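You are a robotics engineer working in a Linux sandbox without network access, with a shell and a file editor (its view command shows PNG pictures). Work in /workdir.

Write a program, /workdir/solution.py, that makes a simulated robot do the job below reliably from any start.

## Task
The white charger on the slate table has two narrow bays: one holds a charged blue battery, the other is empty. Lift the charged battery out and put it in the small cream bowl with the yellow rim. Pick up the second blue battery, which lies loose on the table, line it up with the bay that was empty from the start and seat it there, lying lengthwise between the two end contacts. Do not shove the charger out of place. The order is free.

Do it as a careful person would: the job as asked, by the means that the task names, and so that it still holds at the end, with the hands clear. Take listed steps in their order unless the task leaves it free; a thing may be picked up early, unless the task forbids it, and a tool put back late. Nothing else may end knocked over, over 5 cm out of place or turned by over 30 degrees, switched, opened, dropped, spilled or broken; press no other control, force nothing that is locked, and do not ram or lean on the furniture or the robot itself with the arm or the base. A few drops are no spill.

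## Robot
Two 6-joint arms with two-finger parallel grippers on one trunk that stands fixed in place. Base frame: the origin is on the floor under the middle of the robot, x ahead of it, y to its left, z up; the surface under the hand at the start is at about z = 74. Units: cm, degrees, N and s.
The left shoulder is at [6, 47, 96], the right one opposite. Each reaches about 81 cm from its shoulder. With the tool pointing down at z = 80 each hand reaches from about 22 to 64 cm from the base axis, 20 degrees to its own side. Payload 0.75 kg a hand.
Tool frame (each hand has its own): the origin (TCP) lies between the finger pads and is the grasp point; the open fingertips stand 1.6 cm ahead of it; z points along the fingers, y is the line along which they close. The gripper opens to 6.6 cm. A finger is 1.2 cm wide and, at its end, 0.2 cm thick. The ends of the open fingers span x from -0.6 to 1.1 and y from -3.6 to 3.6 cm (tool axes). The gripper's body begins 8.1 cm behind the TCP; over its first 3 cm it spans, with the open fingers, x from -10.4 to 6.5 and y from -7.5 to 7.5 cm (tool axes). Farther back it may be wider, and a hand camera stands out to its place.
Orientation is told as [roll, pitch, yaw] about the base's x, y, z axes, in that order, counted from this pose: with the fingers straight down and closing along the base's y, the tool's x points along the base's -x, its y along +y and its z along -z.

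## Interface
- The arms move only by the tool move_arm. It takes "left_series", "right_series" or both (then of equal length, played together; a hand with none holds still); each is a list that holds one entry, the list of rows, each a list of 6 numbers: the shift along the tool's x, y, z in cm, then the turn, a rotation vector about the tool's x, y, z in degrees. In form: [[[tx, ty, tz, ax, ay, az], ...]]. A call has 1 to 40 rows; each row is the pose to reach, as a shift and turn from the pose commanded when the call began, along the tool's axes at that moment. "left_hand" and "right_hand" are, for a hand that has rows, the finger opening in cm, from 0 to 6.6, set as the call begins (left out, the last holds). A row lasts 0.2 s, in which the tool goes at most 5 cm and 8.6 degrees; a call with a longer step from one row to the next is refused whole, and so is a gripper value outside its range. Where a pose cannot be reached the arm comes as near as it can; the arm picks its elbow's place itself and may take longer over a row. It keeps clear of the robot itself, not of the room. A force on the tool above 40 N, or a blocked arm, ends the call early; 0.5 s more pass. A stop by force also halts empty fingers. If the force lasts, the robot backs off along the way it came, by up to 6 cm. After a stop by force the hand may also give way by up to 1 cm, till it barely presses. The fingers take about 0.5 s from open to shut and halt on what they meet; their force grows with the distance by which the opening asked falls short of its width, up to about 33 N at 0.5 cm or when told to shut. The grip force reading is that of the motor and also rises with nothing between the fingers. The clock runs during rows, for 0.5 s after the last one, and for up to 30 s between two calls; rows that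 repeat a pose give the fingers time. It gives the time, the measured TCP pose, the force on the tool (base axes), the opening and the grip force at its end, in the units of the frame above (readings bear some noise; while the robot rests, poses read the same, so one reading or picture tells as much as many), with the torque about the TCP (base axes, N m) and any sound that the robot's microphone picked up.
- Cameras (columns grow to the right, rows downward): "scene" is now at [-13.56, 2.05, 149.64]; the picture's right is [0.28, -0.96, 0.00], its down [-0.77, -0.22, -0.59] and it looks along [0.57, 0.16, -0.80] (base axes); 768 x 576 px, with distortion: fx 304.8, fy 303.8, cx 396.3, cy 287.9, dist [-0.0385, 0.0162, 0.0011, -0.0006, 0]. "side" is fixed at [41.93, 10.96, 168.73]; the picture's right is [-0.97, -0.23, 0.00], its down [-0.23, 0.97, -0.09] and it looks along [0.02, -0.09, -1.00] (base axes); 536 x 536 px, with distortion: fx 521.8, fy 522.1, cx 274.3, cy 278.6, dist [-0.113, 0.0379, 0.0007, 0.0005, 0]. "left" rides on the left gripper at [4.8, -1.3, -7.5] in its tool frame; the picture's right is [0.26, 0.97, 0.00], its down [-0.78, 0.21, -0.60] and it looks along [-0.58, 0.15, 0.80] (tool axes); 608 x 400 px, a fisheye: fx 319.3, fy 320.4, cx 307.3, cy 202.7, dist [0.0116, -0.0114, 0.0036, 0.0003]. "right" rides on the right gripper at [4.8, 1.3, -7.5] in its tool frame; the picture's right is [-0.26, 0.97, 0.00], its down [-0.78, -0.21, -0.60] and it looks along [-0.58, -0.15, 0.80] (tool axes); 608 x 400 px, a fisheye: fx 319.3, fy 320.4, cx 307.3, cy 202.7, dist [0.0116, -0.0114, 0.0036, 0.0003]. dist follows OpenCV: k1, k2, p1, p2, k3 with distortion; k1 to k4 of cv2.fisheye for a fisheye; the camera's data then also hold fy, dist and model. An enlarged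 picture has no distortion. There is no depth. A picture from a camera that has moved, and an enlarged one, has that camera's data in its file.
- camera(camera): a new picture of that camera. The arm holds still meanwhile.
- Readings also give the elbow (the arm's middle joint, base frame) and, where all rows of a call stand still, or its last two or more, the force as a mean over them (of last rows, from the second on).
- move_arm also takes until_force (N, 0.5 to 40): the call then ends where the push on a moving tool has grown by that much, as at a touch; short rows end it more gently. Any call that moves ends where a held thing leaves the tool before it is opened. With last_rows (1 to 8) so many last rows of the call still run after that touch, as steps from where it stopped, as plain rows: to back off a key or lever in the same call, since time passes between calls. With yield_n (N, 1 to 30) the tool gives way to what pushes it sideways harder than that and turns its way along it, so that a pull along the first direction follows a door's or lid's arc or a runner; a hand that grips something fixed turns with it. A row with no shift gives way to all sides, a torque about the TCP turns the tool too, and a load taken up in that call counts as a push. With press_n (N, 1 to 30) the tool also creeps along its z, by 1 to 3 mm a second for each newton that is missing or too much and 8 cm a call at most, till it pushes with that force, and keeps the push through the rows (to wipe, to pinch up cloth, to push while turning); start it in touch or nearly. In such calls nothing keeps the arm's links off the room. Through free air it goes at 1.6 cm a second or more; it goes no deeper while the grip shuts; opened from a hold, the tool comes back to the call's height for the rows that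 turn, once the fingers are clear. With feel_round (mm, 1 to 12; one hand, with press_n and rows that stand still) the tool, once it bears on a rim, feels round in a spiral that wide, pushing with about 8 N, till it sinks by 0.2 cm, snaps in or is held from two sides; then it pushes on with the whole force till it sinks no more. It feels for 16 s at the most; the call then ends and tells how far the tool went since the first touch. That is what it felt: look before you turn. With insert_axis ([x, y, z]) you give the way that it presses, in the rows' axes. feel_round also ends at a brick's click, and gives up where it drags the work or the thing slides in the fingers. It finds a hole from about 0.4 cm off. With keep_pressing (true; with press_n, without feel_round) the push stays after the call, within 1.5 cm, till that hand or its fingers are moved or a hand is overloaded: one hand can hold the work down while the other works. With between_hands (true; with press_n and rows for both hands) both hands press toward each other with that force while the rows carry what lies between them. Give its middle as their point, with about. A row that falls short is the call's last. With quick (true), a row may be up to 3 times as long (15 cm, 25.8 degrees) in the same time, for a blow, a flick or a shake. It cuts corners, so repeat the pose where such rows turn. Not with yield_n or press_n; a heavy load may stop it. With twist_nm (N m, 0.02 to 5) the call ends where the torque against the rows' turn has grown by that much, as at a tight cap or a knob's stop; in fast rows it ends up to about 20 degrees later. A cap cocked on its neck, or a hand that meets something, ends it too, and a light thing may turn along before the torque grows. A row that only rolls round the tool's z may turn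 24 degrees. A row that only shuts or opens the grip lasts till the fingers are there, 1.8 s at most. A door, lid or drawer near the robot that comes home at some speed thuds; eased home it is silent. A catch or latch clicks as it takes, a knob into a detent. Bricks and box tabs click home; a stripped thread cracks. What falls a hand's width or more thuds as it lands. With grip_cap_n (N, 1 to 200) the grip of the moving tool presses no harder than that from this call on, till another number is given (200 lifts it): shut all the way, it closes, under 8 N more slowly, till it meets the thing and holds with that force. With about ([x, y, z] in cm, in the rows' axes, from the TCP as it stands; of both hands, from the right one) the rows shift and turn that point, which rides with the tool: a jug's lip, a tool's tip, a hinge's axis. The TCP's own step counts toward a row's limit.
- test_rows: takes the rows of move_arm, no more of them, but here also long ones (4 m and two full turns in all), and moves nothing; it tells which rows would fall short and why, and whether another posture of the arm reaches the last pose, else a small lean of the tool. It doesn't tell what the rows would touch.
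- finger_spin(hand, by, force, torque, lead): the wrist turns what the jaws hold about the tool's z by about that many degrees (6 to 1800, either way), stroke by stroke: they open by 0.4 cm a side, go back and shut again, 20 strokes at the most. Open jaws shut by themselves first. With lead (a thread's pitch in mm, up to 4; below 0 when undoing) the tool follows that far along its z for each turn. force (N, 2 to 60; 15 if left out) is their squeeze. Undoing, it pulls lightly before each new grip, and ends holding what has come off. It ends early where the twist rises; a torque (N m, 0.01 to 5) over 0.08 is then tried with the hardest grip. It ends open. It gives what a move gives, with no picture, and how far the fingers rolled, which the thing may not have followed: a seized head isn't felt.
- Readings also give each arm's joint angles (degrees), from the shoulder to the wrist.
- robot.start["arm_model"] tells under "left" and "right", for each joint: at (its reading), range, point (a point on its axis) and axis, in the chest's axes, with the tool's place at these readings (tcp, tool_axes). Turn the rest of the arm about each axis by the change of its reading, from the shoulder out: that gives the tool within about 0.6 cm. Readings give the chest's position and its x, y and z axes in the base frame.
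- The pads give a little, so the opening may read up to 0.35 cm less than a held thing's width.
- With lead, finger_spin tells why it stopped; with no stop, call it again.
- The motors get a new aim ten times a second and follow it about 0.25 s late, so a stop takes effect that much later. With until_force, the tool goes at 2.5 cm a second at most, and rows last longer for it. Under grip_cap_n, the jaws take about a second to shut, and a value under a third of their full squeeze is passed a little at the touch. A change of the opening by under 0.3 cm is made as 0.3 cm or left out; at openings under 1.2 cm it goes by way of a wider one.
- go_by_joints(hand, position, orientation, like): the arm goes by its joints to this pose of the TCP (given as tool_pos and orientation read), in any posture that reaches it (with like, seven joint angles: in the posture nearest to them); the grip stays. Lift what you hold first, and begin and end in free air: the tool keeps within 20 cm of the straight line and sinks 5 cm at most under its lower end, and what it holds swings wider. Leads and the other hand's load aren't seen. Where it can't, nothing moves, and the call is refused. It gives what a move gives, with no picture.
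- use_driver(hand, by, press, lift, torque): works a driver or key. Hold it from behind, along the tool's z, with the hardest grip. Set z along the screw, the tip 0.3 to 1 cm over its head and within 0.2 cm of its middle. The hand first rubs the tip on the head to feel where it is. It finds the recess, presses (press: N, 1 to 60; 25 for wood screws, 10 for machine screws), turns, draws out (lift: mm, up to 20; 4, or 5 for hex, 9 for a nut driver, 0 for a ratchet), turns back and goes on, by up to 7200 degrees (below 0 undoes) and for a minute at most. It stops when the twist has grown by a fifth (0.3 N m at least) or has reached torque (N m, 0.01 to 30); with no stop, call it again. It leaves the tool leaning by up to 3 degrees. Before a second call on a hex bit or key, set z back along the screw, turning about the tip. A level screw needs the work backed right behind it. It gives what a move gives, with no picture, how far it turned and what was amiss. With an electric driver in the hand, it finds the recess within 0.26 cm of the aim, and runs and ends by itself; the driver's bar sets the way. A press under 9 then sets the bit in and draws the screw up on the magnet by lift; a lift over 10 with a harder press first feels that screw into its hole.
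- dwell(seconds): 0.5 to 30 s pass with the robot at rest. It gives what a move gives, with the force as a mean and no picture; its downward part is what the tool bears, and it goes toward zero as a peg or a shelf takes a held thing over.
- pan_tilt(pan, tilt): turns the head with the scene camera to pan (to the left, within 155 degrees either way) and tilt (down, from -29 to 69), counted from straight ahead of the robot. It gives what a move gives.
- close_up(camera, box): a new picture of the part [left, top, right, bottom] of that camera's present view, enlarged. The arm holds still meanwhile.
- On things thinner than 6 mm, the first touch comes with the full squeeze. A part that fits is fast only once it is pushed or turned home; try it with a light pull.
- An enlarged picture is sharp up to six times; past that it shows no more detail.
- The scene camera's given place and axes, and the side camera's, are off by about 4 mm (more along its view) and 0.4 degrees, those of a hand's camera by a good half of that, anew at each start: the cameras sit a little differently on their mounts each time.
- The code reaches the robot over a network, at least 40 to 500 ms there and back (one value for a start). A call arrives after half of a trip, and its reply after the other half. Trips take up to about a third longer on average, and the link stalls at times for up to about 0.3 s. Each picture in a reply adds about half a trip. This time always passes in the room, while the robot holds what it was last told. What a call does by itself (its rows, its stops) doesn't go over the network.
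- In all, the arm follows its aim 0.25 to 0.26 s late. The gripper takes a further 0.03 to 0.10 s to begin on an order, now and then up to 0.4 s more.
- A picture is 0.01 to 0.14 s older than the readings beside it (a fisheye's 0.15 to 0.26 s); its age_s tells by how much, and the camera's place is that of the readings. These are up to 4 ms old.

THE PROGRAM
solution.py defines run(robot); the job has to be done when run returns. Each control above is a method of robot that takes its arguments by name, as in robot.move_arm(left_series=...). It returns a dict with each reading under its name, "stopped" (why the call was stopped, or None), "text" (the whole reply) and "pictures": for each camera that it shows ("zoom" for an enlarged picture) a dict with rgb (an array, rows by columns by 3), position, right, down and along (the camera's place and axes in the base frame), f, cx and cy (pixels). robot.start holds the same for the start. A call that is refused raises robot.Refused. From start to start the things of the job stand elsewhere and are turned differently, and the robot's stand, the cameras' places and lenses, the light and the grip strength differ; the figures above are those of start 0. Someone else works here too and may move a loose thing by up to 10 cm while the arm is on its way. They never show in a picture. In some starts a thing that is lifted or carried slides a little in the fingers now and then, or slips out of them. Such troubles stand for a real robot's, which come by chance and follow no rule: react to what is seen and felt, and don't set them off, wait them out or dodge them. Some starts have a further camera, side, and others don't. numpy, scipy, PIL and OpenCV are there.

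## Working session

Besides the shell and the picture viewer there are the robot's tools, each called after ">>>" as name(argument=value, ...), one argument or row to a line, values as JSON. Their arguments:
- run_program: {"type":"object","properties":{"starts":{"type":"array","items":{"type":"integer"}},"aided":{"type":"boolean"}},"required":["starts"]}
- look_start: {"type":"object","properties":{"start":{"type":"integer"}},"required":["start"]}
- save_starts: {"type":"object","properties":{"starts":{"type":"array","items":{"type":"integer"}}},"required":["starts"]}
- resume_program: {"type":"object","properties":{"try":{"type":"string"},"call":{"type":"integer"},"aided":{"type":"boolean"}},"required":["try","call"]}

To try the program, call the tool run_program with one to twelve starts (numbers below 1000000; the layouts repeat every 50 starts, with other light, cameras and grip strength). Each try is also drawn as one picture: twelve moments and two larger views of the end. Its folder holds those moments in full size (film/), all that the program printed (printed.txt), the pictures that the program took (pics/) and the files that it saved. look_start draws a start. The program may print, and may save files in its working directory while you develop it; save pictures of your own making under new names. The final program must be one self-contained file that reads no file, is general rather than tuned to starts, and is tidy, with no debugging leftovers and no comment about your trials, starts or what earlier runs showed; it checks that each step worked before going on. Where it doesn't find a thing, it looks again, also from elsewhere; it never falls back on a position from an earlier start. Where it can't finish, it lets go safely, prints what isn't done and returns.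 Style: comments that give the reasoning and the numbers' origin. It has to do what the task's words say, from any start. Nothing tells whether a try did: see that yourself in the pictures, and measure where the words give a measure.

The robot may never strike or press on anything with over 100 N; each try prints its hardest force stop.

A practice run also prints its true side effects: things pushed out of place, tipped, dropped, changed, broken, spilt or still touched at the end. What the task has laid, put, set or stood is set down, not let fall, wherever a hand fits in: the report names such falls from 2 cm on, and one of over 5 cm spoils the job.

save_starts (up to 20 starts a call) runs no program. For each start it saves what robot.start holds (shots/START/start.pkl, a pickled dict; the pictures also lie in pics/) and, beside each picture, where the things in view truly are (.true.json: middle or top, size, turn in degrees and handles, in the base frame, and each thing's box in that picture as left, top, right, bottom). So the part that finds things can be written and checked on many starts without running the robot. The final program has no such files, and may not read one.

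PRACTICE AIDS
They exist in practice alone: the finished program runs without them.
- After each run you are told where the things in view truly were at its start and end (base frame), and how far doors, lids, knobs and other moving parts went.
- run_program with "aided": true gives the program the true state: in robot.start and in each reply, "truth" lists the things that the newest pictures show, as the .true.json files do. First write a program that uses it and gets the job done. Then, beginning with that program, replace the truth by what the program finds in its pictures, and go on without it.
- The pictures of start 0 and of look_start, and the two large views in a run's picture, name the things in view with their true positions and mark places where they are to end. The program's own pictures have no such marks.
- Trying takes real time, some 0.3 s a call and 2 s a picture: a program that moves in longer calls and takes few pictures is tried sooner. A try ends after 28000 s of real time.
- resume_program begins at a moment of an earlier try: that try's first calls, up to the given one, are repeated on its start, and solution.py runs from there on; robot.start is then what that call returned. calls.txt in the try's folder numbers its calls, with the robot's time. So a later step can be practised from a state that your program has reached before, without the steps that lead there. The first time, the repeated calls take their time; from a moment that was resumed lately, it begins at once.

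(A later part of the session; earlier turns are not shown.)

```bash
cd /workdir && cut -c1-200 runs/011_start7/dev.txt | grep -v "correct left"
```

```text
   1.1       truth [([46.2, -7.1, 76.7], -90.0, 9), ([36.5, -32.7, 74.7], 169.0, 0)]
   1.1     fit#2 finger 100/102 [ 38.90  14.73  94.29] h180.0 t0.5 moved [-0.03  0.31 -0.38 -0.06 -0.02  0.03]
   1.1       truth [([46.2, -7.1, 76.7], -90.0, 9), ([36.5, -32.7, 74.7], 169.0, 0)]
   1.1     fit#3 finger 83/102 [ 41.21 -30.15  97.79] h180.0 t0.5 moved [ 0.03 -0.29 -0.12 -0.05 -0.05 -0.19]
   1.1 SURVEY
   5.2   travel left to [  36.00   36.00  104.00] err [ 0.13  0.04 -0.45  0.43  0.86 -0.17] q [20 -6 99  0 88 20] 
   8.5   travel right to [ 36.00 -36.00 104.00] err [ 0.01  0.03 -0.31 -0.20  0.52  0.14] q [20 -6 99  0 88 20] 
   9.3       truth [([46.2, -7.1, 76.7], -90.0, 9), ([36.5, -32.7, 74.7], 169.0, 0)]
   9.3       truth [([46.2, -7.1, 76.7], -90.0, 9), ([36.5, -32.7, 74.7], 169.0, 0)]
   9.3     fit#9 charger 170/170 [44.53 -5.19 75.74] h-0.3 t0.2 moved [ 0.13  0.01 -0.26 -0.06 -0.18 -0.30]
   9.3     bowl#9 [ 40.25  19.50  74.00] h0.0 t0.0
  15.7   travel left to [ 46.73   8.17  90.54] err [-0.02 -0.10 -0.04 -0.02 -0.29 -0.21] q [ 34  31  78  33  56 -72] 
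  15.7       truth [([46.2, -7.1, 76.7], -90.0, 9), ([36.5, -32.7, 74.7], 169.0, 0)]
  15.7     fit#11 charger 192/193 [43.86 -4.50 75.16] h-4.2 t1.8 moved [-0.47 -1.33 -0.84  1.67 -1.85 -4.19]
  15.7     cells#11 ['[47.33 -7.29 76.72] h180.0 t0.0 L0.97']
  15.7     fit#11 cell 52/67 [45.92 -7.14 76.72] h-0.5 t-0.0 moved [-0.11  0.15  0.00  0.00  0.01 -0.47]
  15.7     fit#11 cell 52/67 [45.92 -7.14 76.72] h-0.5 t-0.0 moved [-0.11  0.15  0.00  0.00  0.01 -0.47]
  15.7     cells#9 ['[ 35.88 -32.78  74.72] h-100.0 t0.0 L0.95', '[47.35 -7.49 74.72] h0.0 t0.0 L0.90']
  15.7   survey charger [44.33 -5.17 76.00] h-0.3 t0.0 bowl [ 40.25  19.50  74.00] h0.0 t0.0 loose [ 35.88 -32.78  74.72] h-100.0 t0.0 charged [45.92 -7.14 76.72] h-0.5 t-0.0 missing set() 
  15.7 CARRY loose
  15.7   plan right grip axis [-0.98  0.00  0.17] pitch 10 roll 0 
  15.7       truth [([46.2, -7.1, 76.7], -90.0, 9), ([36.5, -32.7, 74.7], 169.0, 0)]
  15.7     fit#12 charger 190/198 [44.32 -5.16 75.98] h-0.3 t-0.1 moved [-0.01  0.01 -0.02 -0.01  0.12 -0.02]
  22.6   travel right to [ 46.65 -18.72  90.84] err [-0.05 -0.02 -0.02 -0.25 -0.38 -0.05] q [ 23  22  93  36  57 -85] 
  22.6       truth [([46.2, -7.1, 76.7], -90.0, 9), ([36.5, -32.7, 74.7], 169.0, 0)]
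  22.6     fit#14 charger 187/189 [43.32 -6.15 74.07] h1.5 t-1.1 moved [-0.61  2.22 -1.93 -4.43  1.02  1.50]
  22.6   correct right by [ 1.01  0.98  1.93  4.43 -1.03 -1.80] off [-0.64 -0.17  0.06  5.18 -1.65 -2.37] shift [-0.54 -1.26 -0.09] 
  22.6 PICK loose right
  23.8   set_fingers right 3.0 -> 3.0 F 0.0 
  35.4   travel right to [ 36.08 -31.65  80.26] err [ 0.00 -0.02 -0.15 -0.10  0.06  0.07] q [ 33  20 115 -14  55 141] 
  35.4       truth [([46.2, -7.1, 76.7], -90.0, 9), ([36.5, -32.7, 74.7], 169.0, 0)]
  35.4     cells#18 ['[ 36.23 -32.90  74.72] h-100.0 t0.0 L0.97']
  35.4     fit#18 cell 92/98 [ 36.18 -32.95  74.48] h-101.2 t-0.4 moved [-0.05 -0.05 -0.23  0.42 -0.07 -1.18]
  35.4     fit#18 cell 92/98 [ 36.18 -32.95  74.48] h-101.2 t-0.4 moved [-0.05 -0.05 -0.23  0.42 -0.07 -1.18]
  35.4     fit#18 cell 58/98 [ 35.85 -34.47  74.14] h79.0 t0.2 moved [-0.15 -0.29 -0.57  0.22 -0.04 -1.00]
  39.0   move right err [ 0.11 -0.05  0.13  0.14 -0.21 -0.42] 
  39.0       truth [([46.2, -7.1, 76.7], -90.0, 9), ([36.5, -32.7, 74.7], 169.0, 0)]
  39.0     fit#20 cell 92/98 [ 36.17 -32.97  74.53] h-101.5 t-0.6 moved [-0.01 -0.02  0.04  0.21 -0.04 -0.31]
  39.0     fit#20 cell 92/98 [ 36.17 -32.97  74.53] h-101.5 t-0.6 moved [-0.01 -0.02  0.04  0.21 -0.04 -0.31]
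  41.2   move right err [ 0.17  0.09  0.10 -0.07 -0.20 -0.26] 
  41.2       truth [([46.2, -7.1, 76.7], -90.0, 9), ([36.5, -32.7, 74.7], 169.0, 0)]
  41.2     fit#22 cell 80/98 [ 36.19 -32.95  74.55] h-101.6 t-0.5 moved [ 0.03  0.02  0.02 -0.17  0.04 -0.15]
  41.2     fit#22 cell 80/98 [ 36.19 -32.95  74.55] h-101.6 t-0.5 moved [ 0.03  0.02  0.02 -0.17  0.04 -0.15]
  43.1   inch right err [-0.01 -0.04  0.13  0.06 -0.14 -0.08] 
  44.5   inch right err [ 0.07  0.01  0.07  0.27 -0.35 -0.02] 
  46.5   inch right err [ 0.15 -0.04  0.11  0.07 -0.40 -0.20] 
  46.5       truth [([46.2, -7.1, 76.7], -90.0, 9), ([36.5, -32.7, 74.7], 169.0, 0)]
  46.5     fit#26 cell 76/98 [ 36.19 -33.00  74.55] h-101.3 t-0.5 moved [-0.00 -0.06  0.00  0.01 -0.01  0.39]
  46.5     fit#26 cell 76/98 [ 36.19 -33.00  74.55] h-101.3 t-0.5 moved [-0.00 -0.06  0.00  0.01 -0.01  0.39]
  47.7   set_fingers right 0 -> 1.26 F 32.7 
  50.4 STOPPED stopped in row 9 (right hand): the held thing left the tool; the commanded pose is now the measured one
  50.4 LET_GO loose right
  51.4   set_fingers right 2.6 -> 2.61 F 0.0 
  51.4 TROUBLE Trouble('the right arm was stopped: stopped in row 9 (right hand): the held thing left the tool; the commanded pose is now the measured one')
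  51.4 SURVEY
  56.6   travel left to [  36.00   36.00  104.00] err [-0.21  0.09 -0.32  0.13  0.44  0.17] q [20 -6 99 -2 89 17] 
  63.0   travel right to [ 36.00 -36.00 104.00] err [ 0.05  0.02 -0.28 -0.42  0.69  0.17] q [22 -4 96 -5 91 24] 
  63.8       truth [([46.2, -7.1, 76.7], -90.0, 9), ([36.0, -33.2, 74.7], 171.0, 19)]
  63.8       truth [([46.2, -7.1, 76.7], -90.0, 9), ([36.0, -33.2, 74.7], 171.0, 19)]
  63.8     fit#34 charger 170/170 [44.52 -5.19 75.75] h-0.3 t0.1 moved [ 0.12  0.01 -0.25 -0.05 -0.14 -0.31]
  63.8     bowl#34 [ 40.25  19.50  74.00] h0.0 t0.0
  70.2   travel left to [ 46.74   8.17  90.54] err [ 0.02 -0.02  0.21 -0.25 -0.36  0.02] q [ 34  32  76  31  58 -74] 
  70.2       truth [([46.2, -7.1, 76.7], -90.0, 9), ([36.0, -33.2, 74.7], 171.0, 19)]
  70.2     fit#36 charger 193/197 [44.35 -5.17 76.01] h-0.2 t-0.0 moved [ 0.02  0.01  0.01  0.02  0.00  0.09]
  70.2     cells#36 ['[47.32 -7.42 76.72] h180.0 t0.0 L0.95']
  70.2     fit#36 cell 60/68 [45.89 -7.16 76.71] h-2.6 t-1.6 moved [-0.13  0.26 -0.00 -0.00  1.64 -2.58]
  70.2     fit#36 cell 60/68 [45.89 -7.16 76.71] h-2.6 t-1.6 moved [-0.13  0.26 -0.00 -0.00  1.64 -2.58]
  70.2     cells#34 ['[ 35.40 -33.38  74.72] h-100.0 t0.0 L0.93', '[47.40 -7.49 74.72] h0.0 t0.0 L0.92']
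  70.2   survey charger [44.33 -5.17 76.00] h-0.3 t0.0 bowl [ 40.25  19.50  74.00] h0.0 t0.0 loose [ 35.40 -33.38  74.72] h-100.0 t0.0 charged [45.89 -7.16 76.71] h-2.6 t-1.6 missing set() 
  70.2 CARRY loose
  70.2   plan right grip axis [-0.98  0.00  0.17] pitch 10 roll 0 
  70.2       truth [([46.2, -7.1, 76.7], -90.0, 9), ([36.0, -33.2, 74.7], 171.0, 19)]
  70.2     fit#37 charger 193/198 [44.30 -5.15 75.98] h-0.3 t-0.0 moved [-0.03  0.02 -0.02  0.04  0.02 -0.00]
  70.2 PICK loose right
  71.9   set_fingers right 3.0 -> 3.0 F 0.1 
  78.3   travel right to [ 35.60 -32.25  80.26] err [ 0.09  0.07  0.12  0.31 -0.16  0.27] q [ 33  18 116 -14  54 140] 
  78.3       truth [([46.2, -7.1, 76.7], -90.0, 9), ([36.0, -33.2, 74.7], 171.0, 19)]
  78.3     cells#40 ['[ 35.81 -33.44  74.72] h-100.0 t0.0 L0.96']
  78.3     fit#40 cell 91/98 [ 35.72 -33.49  74.44] h-98.9 t-0.5 moved [-0.09 -0.06 -0.27  0.51 -0.09  1.15]
  78.3     fit#40 cell 91/98 [ 35.72 -33.49  74.44] h-98.9 t-0.5 moved [-0.09 -0.06 -0.27  0.51 -0.09  1.15]
  78.3     fit#40 cell 56/98 [ 35.48 -34.91  74.25] h81.2 t-0.3 moved [-0.10 -0.19 -0.47 -0.32  0.06  1.21]
  81.9   move right err [ 0.16 -0.02  0.09  0.09 -0.26  0.20] 
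  81.9       truth [([46.2, -7.1, 76.7], -90.0, 9), ([36.0, -33.2, 74.7], 171.0, 19)]
  81.9     fit#42 cell 86/98 [ 35.71 -33.54  74.49] h-98.9 t-0.4 moved [-0.01 -0.04  0.05 -0.14  0.02 -0.04]
  81.9     fit#42 cell 86/98 [ 35.71 -33.54  74.49] h-98.9 t-0.4 moved [-0.01 -0.04  0.05 -0.14  0.02 -0.04]
  84.2   move right err [ 0.17 -0.01  0.13  0.10 -0.30 -0.02] 
  84.2       truth [([46.2, -7.1, 76.7], -90.0, 9), ([36.0, -33.2, 74.7], 171.0, 19)]
  84.2     fit#44 cell 87/98 [ 35.72 -33.56  74.53] h-98.9 t-0.5 moved [ 0.00 -0.03  0.04  0.16 -0.03  0.02]
  84.2     fit#44 cell 87/98 [ 35.72 -33.56  74.53] h-98.9 t-0.5 moved [ 0.00 -0.03  0.04  0.16 -0.03  0.02]
  86.0   inch right err [-0.09  0.01 -0.03 -0.11  0.22  0.14] 
  88.0   inch right err [-0.08  0.04  0.03 -0.36  0.24  0.06] 
  88.0       truth [([46.2, -7.1, 76.7], -90.0, 9), ([36.0, -33.2, 74.7], 171.0, 19)]
  88.0     fit#47 cell 71/98 [ 35.72 -33.55  74.55] h-99.1 t-0.6 moved [ 0.00  0.02  0.02  0.10 -0.01 -0.19]
  88.0     fit#47 cell 71/98 [ 35.72 -33.55  74.55] h-99.1 t-0.6 moved [ 0.00  0.02  0.02  0.10 -0.01 -0.19]
  89.3   set_fingers right 0 -> 1.26 F 33.2 
  92.3   move right err [-0.05 -0.02 -0.35 -0.17  0.34  0.15] 
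  92.3       truth [([46.2, -7.1, 76.7], -90.0, 9), ([36.0, -33.2, 76.6], 171.0, 19)]
  92.3     fit#50 cell 62/76 [ 35.85 -33.51  76.67] h-96.1 t4.5 moved [ 0.10  0.06  0.27 -4.83  0.74  2.84]
  92.3     fit#50 cell 62/76 [ 35.85 -33.51  76.67] h-96.1 t4.5 moved [ 0.10  0.06  0.27 -4.83  0.74  2.84]
  92.3   check_hold held [-0.13  0.09 -0.62] axis [-0.99  0.05  0.10] open 1.26 
  92.3 SEAT loose right
 100.6   travel right to [45.82 -2.95 79.28] err [-0.20 -0.13 -0.35 -0.42  0.40  0.06] q [48 54 52 -2 65 52] 
 100.6       truth [([46.2, -7.1, 76.7], -90.0, 9), ([46.4, -3.0, 79.2], -97.0, 37)]
 100.6     fit#52 charger 165/182 [44.35 -5.19 76.03] h-0.4 t0.0 moved [ 0.02 -0.02  0.03  0.01 -0.02 -0.08]
 100.6       truth [([46.2, -7.1, 76.7], -90.0, 9), ([46.4, -3.0, 79.2], -97.0, 37)]
 100.6     fit#53 charger 117/118 [43.98 -5.08 75.88] h0.1 t0.1 moved [-0.35  0.09 -0.12  0.07 -0.08  0.41]
 100.6   correct right by [ 0.35 -0.09  0.12 -0.07  0.08 -0.41] off [-0.81 -0.24  0.01  5.14 -1.44 -2.10] shift [-0.29 -1.21 -0.06] 
 100.6     fit#53 cell 65/78 [46.07 -3.19 79.18] h-1.1 t-6.8 moved [ 0.01  0.01 -0.50  0.07  6.29 -0.40]
 100.6     fit#53 cell 65/78 [46.07 -3.19 79.18] h-1.1 t-6.8 moved [ 0.26  0.01 -0.50 -0.39 -5.50 -2.36]
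 100.6   check_hold held [-0.10  0.02 -0.12] axis [-0.98  0.02  0.20] open 1.26 
 100.6     fit#52 cell2 119/155 [46.05 -3.20 79.26] h-2.8 t-7.0 moved [-0.03 -0.01  0.08 -0.20  0.27 -1.76]
 100.6   watch in bay frame [ 0.15 -0.22  2.55] h-2.5 t-7.0 held [-0.08  0.02 -0.20] [-0.98 -0.01  0.20] 
 104.4   move right err [-0.16 -0.02 -0.18 -0.12 -0.10 -0.05] 
 106.0   inch right err [ 0.00 -0.08 -0.16 -0.35 -0.39 -0.12] 
 106.0       truth [([46.2, -7.1, 76.7], -90.0, 9), ([46.2, -2.9, 78.1], -89.0, 36)]
 106.0     fit#56 charger 160/178 [44.32 -5.16 75.99] h-0.3 t-0.1 moved [-0.01  0.01 -0.01  0.05  0.05 -0.00]
 106.0       truth [([46.2, -7.1, 76.7], -90.0, 9), ([46.2, -2.9, 78.1], -89.0, 36)]
 106.0     fit#57 charger 112/112 [44.32 -5.22 75.98] h-0.4 t-0.2 moved [-0.01 -0.05 -0.02  0.20  0.19 -0.11]
 106.0   correct right by [ 0.01  0.05  0.02 -0.20 -0.19  0.11] off [-0.75 -0.25 -0.00  4.82 -1.39 -2.04] shift [-0.32 -1.13 -0.05] 
 106.0     fit#57 cell 69/80 [45.94 -3.01 78.08] h1.1 t0.8 moved [ 0.05 -0.01 -0.10 -0.02 -0.19  1.38]
 106.0     fit#57 cell 69/80 [45.94 -3.01 78.08] h1.1 t0.8 moved [ 0.05 -0.01 -0.10 -0.02 -0.19  1.38]
 106.0   check_hold held [-0.11 -0.00 -0.10] axis [-0.98  0.01  0.20] open 1.26 
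 106.0     fit#56 cell2 130/153 [45.93 -3.02 78.12] h1.0 t1.4 moved [-0.01 -0.01  0.04  0.01 -0.59 -0.08]
 106.0   watch in bay frame [ 0.04 -0.04  1.40] h1.3 t1.4 held [-0.11 -0.00 -0.14] [-0.98  0.01  0.19] 
 108.5   inch right err [-0.08  0.05 -0.04 -0.44 -0.84 -0.11] 
 108.5       truth [([46.2, -7.1, 76.7], -90.0, 9), ([46.1, -2.8, 77.0], -91.0, 37)]
 108.5     fit#59 charger 159/178 [44.33 -5.17 76.00] h-0.3 t-0.0 moved [-0.00 -0.00  0.00 -0.03  0.01 -0.01]
 108.5       truth [([46.2, -7.1, 76.7], -90.0, 9), ([46.1, -2.8, 77.0], -91.0, 37)]
 108.5     fit#60 charger 120/121 [44.29 -5.16 76.01] h-0.3 t-0.0 moved [-0.04  0.02  0.01  0.18  0.02 -0.01]
 108.5   correct right by [ 0.04 -0.02 -0.01 -0.18 -0.02  0.01] off [-0.75 -0.24 -0.01  4.67 -1.27 -2.00] shift [-0.29 -1.08 -0.05] 
 108.5     fit#60 cell 51/69 [45.82 -3.00 76.91] h-0.9 t-0.1 moved [ 0.03 -0.00 -0.08  0.01  1.01 -0.52]
 108.5     fit#60 cell 51/69 [45.82 -3.00 76.91] h-0.9 t-0.1 moved [ 0.03 -0.00 -0.08  0.01  1.01 -0.52]
 108.5   check_hold held [-0.12 -0.02 -0.05] axis [-0.98  0.00  0.21] open 1.26 
 108.5     fit#59 cell2 98/142 [45.78 -3.01 76.97] h-1.4 t-0.3 moved [-0.04 -0.02  0.06  0.00  0.16 -0.50]
 108.5   watch in bay frame [-0.11 -0.03  0.26] h-1.1 t-0.3 held [-0.10 -0.03 -0.12] [-0.98 -0.01  0.21] 
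 110.1   set_fingers right 2.3 -> 2.25 F 0.1 
 113.9   move right err [-0.09 -0.06 -0.09 -0.04  0.23 -0.18] 
 113.9       truth [([46.2, -7.1, 76.7], -90.0, 9), ([46.2, -2.8, 76.7], -91.0, 30)]
 113.9     fit#63 charger 191/198 [44.38 -5.22 76.00] h-0.3 t0.2 moved [ 0.05 -0.05 -0.00 -0.06 -0.17  0.01]
 113.9     cells#63 ['[47.27 -3.01 76.72] h176.0 t0.0 L1.00', '[47.32 -7.42 76.72] h180.0 t0.0 L0.94']
 113.9     fit#63 cell 65/70 [45.92 -2.85 76.72] h-2.3 t-0.9 moved [-0.06  0.06  0.00  0.07  0.94  1.69]
 113.9     fit#63 cell 65/70 [45.92 -2.85 76.72] h-2.3 t-0.9 moved [-0.06  0.06  0.00  0.07  0.94  1.69]
 113.9     fit#63 cell 58/68 [45.90 -7.17 76.71] h-1.9 t-1.2 moved [-0.12  0.25 -0.00  0.00  1.19 -1.93]
 113.9     fit#63 cell 58/68 [45.90 -7.17 76.71] h-1.9 t-1.2 moved [-0.12  0.25 -0.00  0.00  1.19 -1.93]
 113.9 CARRY charged
 113.9   plan None 
 113.9   plan right grip axis [-0.98  0.00  0.17] pitch 10 roll 0 
 121.2   travel left to [  36.00   36.00  104.00] err [-0.11  0.02 -0.14 -0.06  0.17  0.17] q [20 -6 98 -2 89 17] 
 121.2 PICK charged right
 122.4   set_fingers right 1.9 -> 1.86 F 0.0 
 124.4   travel right to [44.88 -7.12 82.51] err [ 0.06 -0.20 -0.22 -0.20 -0.08  0.05] q [ 49  47  59 -12  70  55] 
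 124.4       truth [([46.2, -7.1, 76.7], -90.0, 9), ([46.2, -2.8, 76.7], -91.0, 30)]
 124.4     fit#67 charger 96/96 [44.44 -5.23 76.02] h-0.3 t0.3 moved [ 0.11 -0.06  0.02 -0.17 -0.31 -0.00]
 124.4   correct right by [-0.11  0.06 -0.02  0.17  0.31  0.00] off [-0.76 -0.23 -0.00  5.05 -1.22 -2.13] shift [-0.26 -1.10 -0.05] 
 124.4     fit#67 cell 55/77 [45.95 -7.35 76.71] h-1.3 t2.4 moved [ 0.05 -0.19 -0.00 -0.14 -3.99  1.24]
 124.4     fit#67 cell 55/77 [45.95 -7.35 76.71] h-1.3 t2.4 moved [ 0.05 -0.19 -0.00 -0.14 -3.99  1.24]
 127.7   move right err [-0.16  0.05 -0.12 -0.10  0.32  0.00] 
 127.7       truth [([46.2, -7.1, 76.7], -90.0, 9), ([46.2, -2.8, 76.7], -91.0, 30)]
 127.7     fit#69 charger 80/80 [44.33 -5.19 76.01] h-0.4 t-0.3 moved [-0.00 -0.01  0.01  0.08  0.25 -0.07]
 127.7   correct right by [ 0.00  0.01 -0.01 -0.08 -0.25  0.07] off [-0.71 -0.22  0.01  4.76 -1.32 -2.02] shift [-0.33 -1.08 -0.06] 
 127.7     fit#69 cell 60/84 [45.89 -7.33 76.71] h-1.5 t0.1 moved [-0.06  0.03 -0.00  0.06  2.28 -0.20]
 127.7     fit#69 cell 60/84 [45.89 -7.33 76.71] h-1.5 t0.1 moved [-0.06  0.03 -0.00  0.06  2.28 -0.20]
 130.0   move right err [-0.06 -0.04 -0.14  0.05  0.06  0.04] 
 130.0       truth [([46.2, -7.1, 76.7], -90.0, 9), ([46.2, -2.8, 76.7], -91.0, 30)]
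 130.0     fit#71 charger 75/75 [44.36 -5.13 76.00] h-0.3 t0.1 moved [ 0.03  0.04 -0.00  0.01 -0.13 -0.00]
 130.0   correct right by [-0.03 -0.04  0.00 -0.01  0.13  0.00] off [-0.73 -0.23  0.01  4.87 -1.23 -2.09] shift [-0.32 -1.10 -0.06] 
 130.0     fit#71 cell 52/69 [45.88 -7.25 76.71] h-0.1 t0.2 moved [-0.00  0.08  0.00 -0.01 -0.13  1.39]
 130.0     fit#71 cell 52/69 [45.88 -7.25 76.71] h-0.1 t0.2 moved [-0.00  0.08  0.00 -0.01 -0.13  1.39]
 132.4   inch right err [ 0.25  0.13  0.16  0.32 -0.44  0.16] 
 133.9   inch right err [-0.05 -0.09 -0.14 -0.27  0.46  0.19] 
 135.7   inch right err [-0.12 -0.03 -0.02 -0.05  0.30 -0.24] 
 135.7       truth [([46.2, -7.1, 76.7], -90.0, 9), ([46.2, -2.8, 76.7], -91.0, 30)]
 135.7     fit#75 charger 75/75 [44.33 -5.18 76.01] h-0.4 t-0.0 moved [-0.00 -0.00  0.01  0.05  0.03 -0.13]
 135.7   correct right by [ 0.00  0.00 -0.01 -0.05 -0.03  0.13] off [-0.72 -0.22  0.01  4.82 -1.23 -2.19] shift [-0.31 -1.09 -0.06] 
 135.7     fit#75 cell 67/84 [45.91 -7.26 76.71] h0.1 t1.2 moved [ 0.03 -0.01 -0.00 -0.00 -1.02  0.27]
 135.7     fit#75 cell 67/84 [45.91 -7.26 76.71] h0.1 t1.2 moved [ 0.03 -0.01 -0.00 -0.00 -1.02  0.27]
 137.1   set_fingers right 0 -> 1.26 F 32.8 
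 140.0   move right err [-0.01  0.06 -0.16 -0.05  0.20  0.25] 
 140.0       truth [([46.4, -7.0, 78.8], -90.0, 10), ([46.2, -2.8, 76.7], -91.0, 30)]
 140.0     fit#78 charger 54/54 [44.31 -5.13 75.97] h-0.2 t0.1 moved [-0.02  0.04 -0.03 -0.40 -0.12  0.15]
 140.0     fit#78 cell 63/82 [46.05 -7.13 78.64] h-0.1 t-0.2 moved [ 0.15 -0.02 -0.11  0.00  1.18 -0.44]
 140.0     fit#78 cell 63/82 [46.05 -7.13 78.64] h-0.1 t-0.2 moved [ 0.15 -0.02 -0.11  0.00  1.18 -0.44]
 140.0   check_hold held [-0.28 -0.02 -0.00] axis [-0.98 -0.00  0.18] open 1.26 
 140.0 LAY_DOWN charged right
 145.4   travel right to [ 29.72   0.02  76.46] err [-0.01 -0.12 -0.11 -0.05  0.09 -0.23] q [ 68  47  72 -16  59  75] 
 145.4       truth [([30.4, 0.2, 76.4], -90.0, 10), ([46.2, -2.8, 76.7], -91.0, 30)]
 145.4     fit#80 cell 71/83 [30.01 -0.14 76.28] h-0.4 t-2.0 moved [ 0.02 -0.02 -0.12  0.01  1.89 -0.17]
 145.4     fit#80 cell 71/83 [30.01 -0.14 76.28] h-0.4 t-2.0 moved [ 0.02 -0.02 -0.12 -0.03 -4.09 -0.17]
 145.4   check_hold held [-0.28 -0.04  0.12] axis [-0.98 -0.00  0.21] open 1.26 
 148.2   move right err [-0.09 -0.04 -0.00  0.11  0.32 -0.33] 
 149.2   set_fingers right 2.3 -> 2.28 F 0.1 
 153.0   move right err [-0.11 -0.05 -0.20 -0.16  0.41  0.20] 
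 153.0       truth [([30.3, 0.3, 74.7], -90.0, 9), ([46.2, -2.8, 76.7], -91.0, 30)]
 153.0     cells#84 ['[29.78 -0.04 74.51] h0.0 t0.0 L0.96']
 153.0     fit#84 cell 78/98 [29.95 -0.03 74.38] h0.0 t0.4 moved [ 0.17  0.01 -0.13 -0.00 -0.38  0.02]
 153.0     fit#84 cell 78/98 [29.95 -0.03 74.38] h0.0 t0.4 moved [ 0.17  0.01 -0.13 -0.00 -0.38  0.02]
 153.0     fit#84 cell 58/98 [ 31.04   0.02  74.62] h-178.7 t-2.9 moved [-0.04  0.05  0.11  0.00 -2.87  1.32]
 153.0 CARRY charged
 153.0   plan left grip axis [-1.00  0.00  0.09] pitch 5 roll 0 
 159.7   travel right to [ 36.00 -36.00 104.00] err [ 0.04  0.00 -0.26 -0.17  0.16  0.01] q [22 -5 98 -5 90 24] 
 159.7 PICK charged left
 160.7   set_fingers left 3.0 -> 3.0 F 0.0 
 166.5   travel left to [29.34 -0.03 79.95] err [ 0.03 -0.09  0.20 -0.16 -0.41  0.16] q [66 43 71 -8 64 65] 
 166.5       truth [([30.3, 0.3, 74.7], -90.0, 9), ([46.2, -2.8, 76.7], -91.0, 30)]
 166.5     cells#88 ['[ 30.19   0.35  74.38] h0.0 t0.0 L1.00']
 166.5     fit#88 cell 95/98 [ 30.05   0.32  74.51] h-0.3 t-0.1 moved [-0.15 -0.03  0.13  0.00  0.12 -0.32]
 166.5     fit#88 cell 95/98 [ 30.05   0.32  74.51] h-0.3 t-0.1 moved [-0.15 -0.03  0.13  0.00  0.12 -0.32]
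 166.5     fit#88 cell 59/98 [ 31.32   0.31  74.54] h179.8 t2.1 moved [-0.17 -0.04  0.16 -0.00  2.14 -0.24]
 170.1   move left err [-0.05 -0.06  0.03 -0.41 -0.09  0.08] 
 170.1       truth [([30.3, 0.3, 74.7], -90.0, 9), ([46.2, -2.8, 76.7], -91.0, 30)]
 170.1     fit#90 cell 90/98 [ 30.05   0.29  74.59] h-0.3 t0.1 moved [ 0.00 -0.03  0.08 -0.00 -0.22  0.05]
 170.1     fit#90 cell 90/98 [ 30.05   0.29  74.59] h-0.3 t0.1 moved [ 0.00 -0.03  0.08 -0.00 -0.22  0.05]
 172.3   move left err [ 0.20 -0.21  0.32 -0.27 -0.50  0.25] 
 172.3       truth [([30.3, 0.3, 74.7], -90.0, 9), ([46.2, -2.8, 76.7], -91.0, 30)]
 172.3     fit#92 cell 80/98 [ 30.04   0.28  74.60] h-0.6 t-0.0 moved [-0.00 -0.01  0.01  0.00  0.11 -0.32]
 172.3     fit#92 cell 80/98 [ 30.04   0.28  74.60] h-0.6 t-0.0 moved [-0.00 -0.01  0.01  0.00  0.11 -0.32]
 174.2   inch left err [ 0.12 -0.17  0.07  0.06 -0.29  0.17] 
 175.8   inch left err [-0.00  0.09  0.03  0.74  0.18  0.13] 
 177.6   inch left err [ 0.20 -0.09  0.20  0.26 -0.45 -0.04] 
 177.6       truth [([30.3, 0.3, 74.7], -90.0, 9), ([46.2, -2.8, 76.7], -91.0, 30)]
 177.6     fit#96 cell 84/98 [ 30.07   0.29  74.57] h-0.6 t-0.3 moved [ 0.03  0.01 -0.03  0.00  0.26 -0.02]
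 177.6     fit#96 cell 84/98 [ 30.07   0.29  74.57] h-0.6 t-0.3 moved [ 0.03  0.01 -0.03  0.00  0.26 -0.02]
 179.2   inch left err [ 0.08  0.07  0.11  0.71 -0.52  0.11] 
 179.2       truth [([30.3, 0.3, 74.7], -90.0, 9), ([46.2, -2.8, 76.7], -91.0, 30)]
 179.2     fit#98 cell 85/98 [ 30.08   0.27  74.56] h-0.7 t0.1 moved [ 0.01 -0.02 -0.01 -0.00 -0.36 -0.06]
 179.2     fit#98 cell 85/98 [ 30.08   0.27  74.56] h-0.7 t0.1 moved [ 0.01 -0.02 -0.01 -0.00 -0.36 -0.06]
 180.8   inch left err [-0.04  0.01  0.07  0.39  0.08  0.26] 
 180.8       truth [([30.3, 0.3, 74.7], -90.0, 9), ([46.2, -2.8, 76.7], -91.0, 30)]
 180.8     fit#100 cell 87/98 [ 30.05   0.27  74.59] h-0.6 t-0.2 moved [-0.03 -0.01  0.03  0.00  0.23  0.03]
 180.8     fit#100 cell 87/98 [ 30.05   0.27  74.59] h-0.6 t-0.2 moved [-0.03 -0.01  0.03  0.00  0.23  0.03]
 182.0   set_fingers left 0 -> 1.26 F 33.4 
 185.1   move left err [ 0.03 -0.02 -0.00 -0.01 -0.22  0.04] 
 185.1       truth [([30.4, 0.2, 76.7], -90.0, 9), ([46.2, -2.8, 76.7], -91.0, 30)]
 185.1     fit#103 cell 72/89 [ 30.10   0.15  76.59] h-1.1 t-0.0 moved [ 0.03 -0.01 -0.19  0.00  0.09 -0.53]
 185.1     fit#103 cell 73/89 [ 30.10   0.15  76.59] h-1.1 t-0.1 moved [ 0.03 -0.02 -0.19 -0.11 -5.85 -0.54]
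 185.1   check_hold held [-0.05 -0.02 -0.20] axis [-1.00 -0.01  0.09] open 1.26 
 185.1 PUT_IN_BOWL charged left
 190.8   travel left to [ 40.22  19.51  82.11] err [-0.11 -0.09 -0.19  0.03  0.23 -0.11] q [41 26 99 -6 52 40] 
 190.8       truth [([40.2, 19.5, 82.2], -89.0, 9), ([46.2, -2.8, 76.7], -91.0, 30)]
 190.8     fit#105 cell 67/94 [ 40.14  19.41  82.13] h0.1 t-0.4 moved [-0.01  0.00  0.00  0.00  0.22  0.25]
 190.8     fit#105 cell 67/94 [ 40.14  19.41  82.13] h0.1 t-0.4 moved [-0.01  0.00  0.00  0.00  0.22  0.25]
 190.8   check_hold held [-0.04 -0.01 -0.20] axis [-1.00 -0.00  0.10] open 1.26 
 190.8     bowl#105 [ 40.25  19.75  74.00] h0.0 t0.0
 194.7   travel left to [ 40.23  19.76  75.11] err [ 0.04 -0.13  0.22 -0.33 -0.55  0.64] q [ 40  33 102  -8  42  42] 
 195.7   set_fingers left 2.3 -> 2.28 F 0.0 
 199.6   move left err [-0.05 -0.16 -0.11 -0.30  0.01 -0.16] 
 199.6       truth [([40.5, 19.7, 75.2], -89.0, 9), ([46.2, -2.8, 76.7], -91.0, 30)]
 199.6     cells#109 ['[ 40.26  19.62  75.54] h0.0 t0.0 L0.95']
 199.6     fit#109 cell 73/98 [ 40.41  19.67  75.11] h2.4 t-0.2 moved [ 0.15  0.05 -0.42 -0.00  0.19  2.44]
 199.6     fit#109 cell 73/98 [ 40.41  19.67  75.11] h2.4 t-0.2 moved [ 0.15  0.05 -0.42 -0.00  0.19  2.44]
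 199.6     fit#109 cell 48/98 [ 41.97  19.78  74.73] h-179.2 t-5.0 moved [ 0.41  0.15 -0.81  0.00 -5.05  0.83]
 199.6 SURVEY
 204.4   travel left to [  36.00   36.00  104.00] err [-0.05 -0.02 -0.09 -0.06  0.17  0.17] q [20 -6 98 -2 89 17] 
 204.4       truth [([40.5, 19.7, 75.2], -89.0, 9), ([46.2, -2.8, 76.7], -91.0, 30)]
 204.4       truth [([40.5, 19.7, 75.2], -89.0, 9), ([46.2, -2.8, 76.7], -91.0, 30)]
 204.4     fit#112 charger 170/170 [44.56 -5.22 75.71] h-0.3 t0.2 moved [ 0.16 -0.02 -0.29  0.03 -0.21 -0.33]
 204.4     bowl#112 [ 40.25  19.50  74.00] h0.0 t0.0
 210.7   travel left to [ 46.74   8.14  90.54] err [ 0.05 -0.05  0.26 -0.14 -0.58  0.15] q [ 34  32  76  31  57 -74] 
 210.7       truth [([40.5, 19.7, 75.2], -89.0, 9), ([46.2, -2.8, 76.7], -91.0, 30)]
 210.7     fit#114 charger 193/197 [44.32 -5.16 76.01] h-0.2 t-0.0 moved [-0.01  0.03  0.01 -0.06  0.02  0.10]
 210.7     cells#114 ['[47.29 -3.04 76.72] h176.0 t0.0 L1.00']
 210.7     fit#114 cell 66/70 [45.92 -2.88 76.72] h-2.1 t-0.9 moved [-0.07  0.07  0.00  0.06  0.88  1.86]
 210.7     fit#114 cell 66/70 [45.92 -2.88 76.72] h-2.1 t-0.9 moved [-0.07  0.07  0.00  0.06  0.88  1.86]
 210.7     cells#112 ['[47.43 -3.06 74.72] h0.0 t0.0 L0.91', '[ 40.47  19.63  74.72] h0.0 t0.0 L0.52']
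 210.7   survey charger [44.33 -5.20 76.00] h-0.3 t0.0 bowl [ 40.25  19.50  74.00] h0.0 t0.0 loose [45.92 -2.88 76.72] h-2.1 t-0.9 charged [ 40.11  19.50  75.22] h0.0 t0.0 missing set() 
 216.4   travel left to [  36.00   36.00  104.00] err [-0.08  0.03 -0.06 -0.05  0.00  0.11] q [20 -6 98 -2 89 17] 
```

View /workdir/runs/011_start7/film.png

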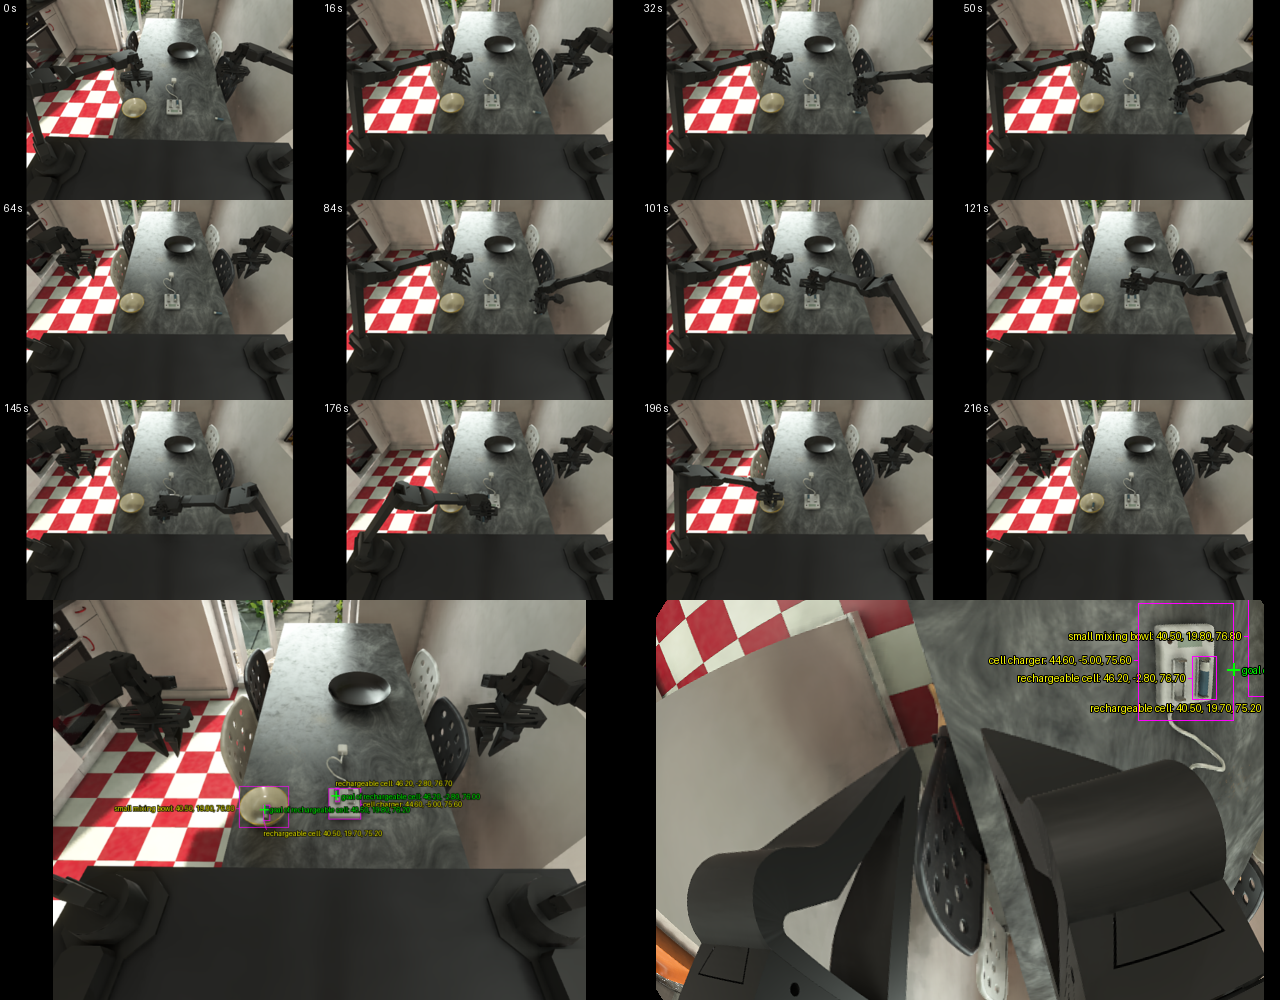

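```bash
cd /workdir && cat > dev/sumr.py <<'E'
import sys,re,glob
for run in sys.argv[1:]:
    print('==',run); T=open(run+'/dev.txt').read().splitlines()
    for l in T:
        if re.search(r'STOPPED|TROUBLE|LET_GO|CARRY|  plan [lr]',l): print('  ',l[:150].replace('stopped in row','row').replace('; the commanded pose is now the measured one',''))
        elif 'watch in' in l: print('  ',l[:66])
        elif 'check_hold' in l and '-v' in __import__('os').environ.get('V',''): print('  ',l[:100])
    print('  ',open(run+'/printed.txt').read().strip().splitlines()[-2:])
E
```

```text
(no output)
```

>>> run_program(
  starts=[0,1,2,3,4,5,6,8],
  aided=true,
)

```text
start 0: the program ran to its end; ended at 282 s after 143 calls; force stops 1, the hardest at 40 N; side effects: none; picture: runs/012_start0/film.png
truly, at the start (base frame, cm): rechargeable cell middle [51.3, -2.1, 76.7], turned -90.0 degrees; small mixing bowl middle [48.9, 20.9, 76.8], turned -68.0 degrees; rechargeable cell middle [54.9, -17.5, 74.7], turned -171.0 degrees; left charger bay top [51.2, 2.2, 76.0], turned -90.0 degrees; cell charger middle [49.7, 0.0, 75.6], turned -90.0 degrees; cell charger cord middle [62.6, 1.6, 77.2]
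truly, at the end (base frame, cm): rechargeable cell middle [48.7, 20.9, 75.2], turned -28.0 degrees; small mixing bowl middle [48.9, 20.9, 76.8], turned -68.0 degrees; rechargeable cell middle [50.8, 2.2, 76.7], turned -89.0 degrees; left charger bay top [50.9, 2.1, 76.0], turned -89.0 degrees
Looking again: the right arm was stopped: stopped in row 4 (right hand): the force on the tool passed its limit at 40 N (the readings are from after the stop); the commanded pose is now the measured one.
Done: the loose cell seated in the empty bay.
Done: the charged cell in the bowl.

start 1: the program ran to its end; ended at 170 s after 69 calls; force stops 0; side effects: none; picture: runs/012_start1/film.png
truly, at the start (base frame, cm): rechargeable cell middle [46.2, -7.1, 76.7], turned -90.0 degrees; small mixing bowl middle [35.8, 13.7, 76.8], turned 170.0 degrees; rechargeable cell middle [39.6, -27.8, 74.7], turned 141.0 degrees; left charger bay top [46.2, -2.8, 76.0], turned -90.0 degrees; cell charger middle [44.6, -5.0, 75.6], turned -90.0 degrees; cell charger cord middle [57.6, -3.4, 77.2]; cell charger plug middle [68.0, -5.0, 76.1], turned -90.0 degrees
truly, at the end (base frame, cm): rechargeable cell middle [35.9, 12.4, 75.2], turned -31.0 degrees; small mixing bowl middle [35.8, 13.7, 76.8], turned 169.0 degrees; rechargeable cell middle [46.2, -2.5, 76.7], turned -90.0 degrees; left charger bay top [46.2, -2.7, 76.0], turned -90.0 degrees; cell charger middle [44.6, -4.9, 75.6], turned -90.0 degrees
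Done: the loose cell seated in the empty bay.
Done: the charged cell in the bowl.

start 2: the program ran to its end; ended at 113 s after 47 calls; force stops 0; side effects: none; picture: runs/012_start2/film.png
truly, at the start (base frame, cm): rechargeable cell middle [56.2, -7.1, 76.7], turned -90.0 degrees; small mixing bowl middle [37.5, 9.5, 76.8], turned 78.0 degrees; rechargeable cell middle [57.7, -15.2, 74.7], turned -26.0 degrees; left charger bay top [56.2, -2.8, 76.0], turned -90.0 degrees; cell charger middle [54.6, -5.0, 75.6], turned -90.0 degrees; cell charger cord middle [67.6, -3.5, 77.2]
truly, at the end (base frame, cm): rechargeable cell middle [56.2, -7.1, 76.7], turned -90.0 degrees; small mixing bowl middle [37.5, 9.5, 76.8], turned 78.0 degrees; rechargeable cell middle [57.7, -15.2, 74.7], turned -26.0 degrees; left charger bay top [56.2, -2.8, 76.0], turned -90.0 degrees
Looking again: there is not one cell in a bay and one on the table.
Looking again: there is not one cell in a bay and one on the table.
Looking again: there is not one cell in a bay and one on the table.
Looking again: there is not one cell in a bay and one on the table.
Looking again: there is not one cell in a bay and one on the table.
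Looking again: there is not one cell in a bay and one on the table.
Looking again: there is not one cell in a bay and one on the table.
Looking again: there is not one cell in a bay and one on the table.
NOT DONE: the loose cell seated in the empty bay.
NOT DONE: the charged cell in the bowl.

start 3: the program ran to its end; ended at 136 s after 70 calls; force stops 0; side effects: none; picture: runs/012_start3/film.png
truly, at the start (base frame, cm): rechargeable cell middle [46.3, -12.1, 76.7], turned -90.0 degrees; small mixing bowl middle [27.2, 7.5, 76.8], turned -84.0 degrees; rechargeable cell middle [32.0, -28.8, 74.7], turned 44.0 degrees; left charger bay top [46.2, -7.8, 76.0], turned -90.0 degrees; cell charger middle [44.7, -10.0, 75.6], turned -90.0 degrees; cell charger cord middle [57.6, -8.4, 77.2]; cell charger plug middle [68.0, -10.0, 76.1], turned -90.0 degrees
truly, at the end (base frame, cm): rechargeable cell middle [27.3, 7.3, 75.2], turned -91.0 degrees; small mixing bowl middle [27.2, 7.5, 76.8], turned -84.0 degrees; rechargeable cell middle [46.1, -7.9, 76.7], turned -90.0 degrees; left charger bay top [46.2, -7.8, 76.0], turned -90.0 degrees; cell charger middle [44.7, -10.0, 75.6], turned -90.0 degrees
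Done: the loose cell seated in the empty bay.
Done: the charged cell in the bowl.

start 4: the program ran to its end; ended at 352 s after 163 calls; force stops 0; side effects: none; picture: runs/012_start4/film.png
truly, at the start (base frame, cm): rechargeable cell middle [51.3, -2.1, 76.7], turned -90.0 degrees; small mixing bowl middle [34.0, 24.3, 76.8], turned 107.0 degrees; rechargeable cell middle [42.3, -23.8, 74.7], turned -95.0 degrees; left charger bay top [51.2, 2.2, 76.0], turned -90.0 degrees; cell charger middle [49.7, 0.0, 75.6], turned -90.0 degrees; cell charger cord middle [62.6, 1.5, 77.2]; cell charger plug middle [73.0, 0.0, 76.1], turned -90.0 degrees
truly, at the end (base frame, cm): rechargeable cell middle [34.0, 24.4, 75.2], turned -50.0 degrees; small mixing bowl middle [34.0, 24.3, 76.8], turned 107.0 degrees; rechargeable cell middle [51.1, 1.8, 76.7], turned -89.0 degrees; left charger bay top [51.2, 1.7, 76.0], turned -90.0 degrees
Looking again: the left arm was stopped: stopped in row 4 (left hand): the held thing left the tool; the commanded pose is now the measured one.
Looking again: the right arm cannot reach along its way.
Looking again: the right arm cannot reach along its way.
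Looking again: the right arm cannot reach along its way.
Looking again: the right arm cannot reach along its way.
Done: the loose cell seated in the empty bay.
Done: the charged cell in the bowl.

start 5: the program ran to its end; ended at 184 s after 93 calls; force stops 0; side effects: none; picture: runs/012_start5/film.png
truly, at the start (base frame, cm): rechargeable cell middle [46.3, -7.1, 76.7], turned -90.0 degrees; small mixing bowl middle [48.7, 11.8, 76.8], turned -3.0 degrees; rechargeable cell middle [25.6, -19.7, 74.7], turned -150.0 degrees; left charger bay top [46.2, -2.8, 76.0], turned -90.0 degrees; cell charger middle [44.7, -5.0, 75.6], turned -90.0 degrees; cell charger cord middle [57.6, -3.4, 77.2]; cell charger plug middle [68.0, -5.0, 76.1], turned -90.0 degrees
truly, at the end (base frame, cm): rechargeable cell middle [48.3, 11.8, 75.2], turned -90.0 degrees; small mixing bowl middle [48.7, 11.8, 76.8], turned -3.0 degrees; rechargeable cell middle [46.0, -2.8, 76.7], turned 91.0 degrees; left charger bay top [46.2, -2.9, 76.0], turned -90.0 degrees; cell charger middle [44.6, -5.1, 75.6], turned -90.0 degrees
Done: the loose cell seated in the empty bay.
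Done: the charged cell in the bowl.

start 6: the program ran to its end; ended at 173 s after 94 calls; force stops 0; side effects: none; picture: runs/012_start6/film.png
truly, at the start (base frame, cm): rechargeable cell middle [51.2, -12.1, 76.7], turned -90.0 degrees; small mixing bowl middle [44.3, 14.9, 76.8], turned -89.0 degrees; rechargeable cell middle [58.3, -26.9, 74.7], turned 90.0 degrees; left charger bay top [51.2, -7.8, 76.0], turned -90.0 degrees; cell charger middle [49.6, -10.0, 75.6], turned -90.0 degrees; cell charger cord middle [62.6, -8.5, 77.2]; cell charger plug middle [73.0, -10.0, 76.1], turned -90.0 degrees
truly, at the end (base frame, cm): rechargeable cell middle [44.0, 14.9, 75.2], turned -90.0 degrees; small mixing bowl middle [44.3, 14.9, 76.8], turned -89.0 degrees; rechargeable cell middle [51.0, -7.5, 76.7], turned 91.0 degrees; left charger bay top [51.2, -7.5, 76.0], turned -90.0 degrees; cell charger middle [49.7, -9.7, 75.6], turned -90.0 degrees
Done: the loose cell seated in the empty bay.
Done: the charged cell in the bowl.

start 8: the program ran to its end; ended at 17 s after 11 calls; force stops 0; side effects: none; picture: runs/012_start8/film.png
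truly, at the start (base frame, cm): rechargeable cell middle [51.2, -12.1, 76.7], turned -90.0 degrees; small mixing bowl middle [53.6, 11.5, 76.8], turned -108.0 degrees; rechargeable cell middle [54.8, -34.6, 74.7], turned 60.0 degrees; left charger bay top [51.2, -7.8, 76.0], turned -90.0 degrees; cell charger middle [49.6, -10.0, 75.6], turned -90.0 degrees; cell charger cord middle [62.6, -8.5, 77.2]; cell charger plug middle [73.0, -10.0, 76.1], turned -90.0 degrees
truly, at the end (base frame, cm): rechargeable cell middle [51.2, -12.1, 76.7], turned -90.0 degrees; small mixing bowl middle [53.6, 11.5, 76.8], turned -108.0 degrees; rechargeable cell middle [54.8, -34.6, 74.7], turned 60.0 degrees; left charger bay top [51.2, -7.8, 76.0], turned -90.0 degrees; cell charger middle [49.6, -10.0, 75.6], turned -90.0 degrees; cell charger cord middle [62.6, -8.5, 77.2]; cell charger plug middle [73.0, -10.0, 76.1], turned -90.0 degrees
Looking again: the left arm cannot reach its goal.
Looking again: the left arm cannot reach its goal.
Looking again: the left arm cannot reach its goal.
Looking again: the left arm cannot reach its goal.
Looking again: the left arm cannot reach its goal.
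Looking again: the left arm cannot reach its goal.
Looking again: the left arm cannot reach its goal.
Looking again: the left arm cannot reach its goal.
NOT DONE: the loose cell seated in the empty bay.
NOT DONE: the charged cell in the bowl.
```

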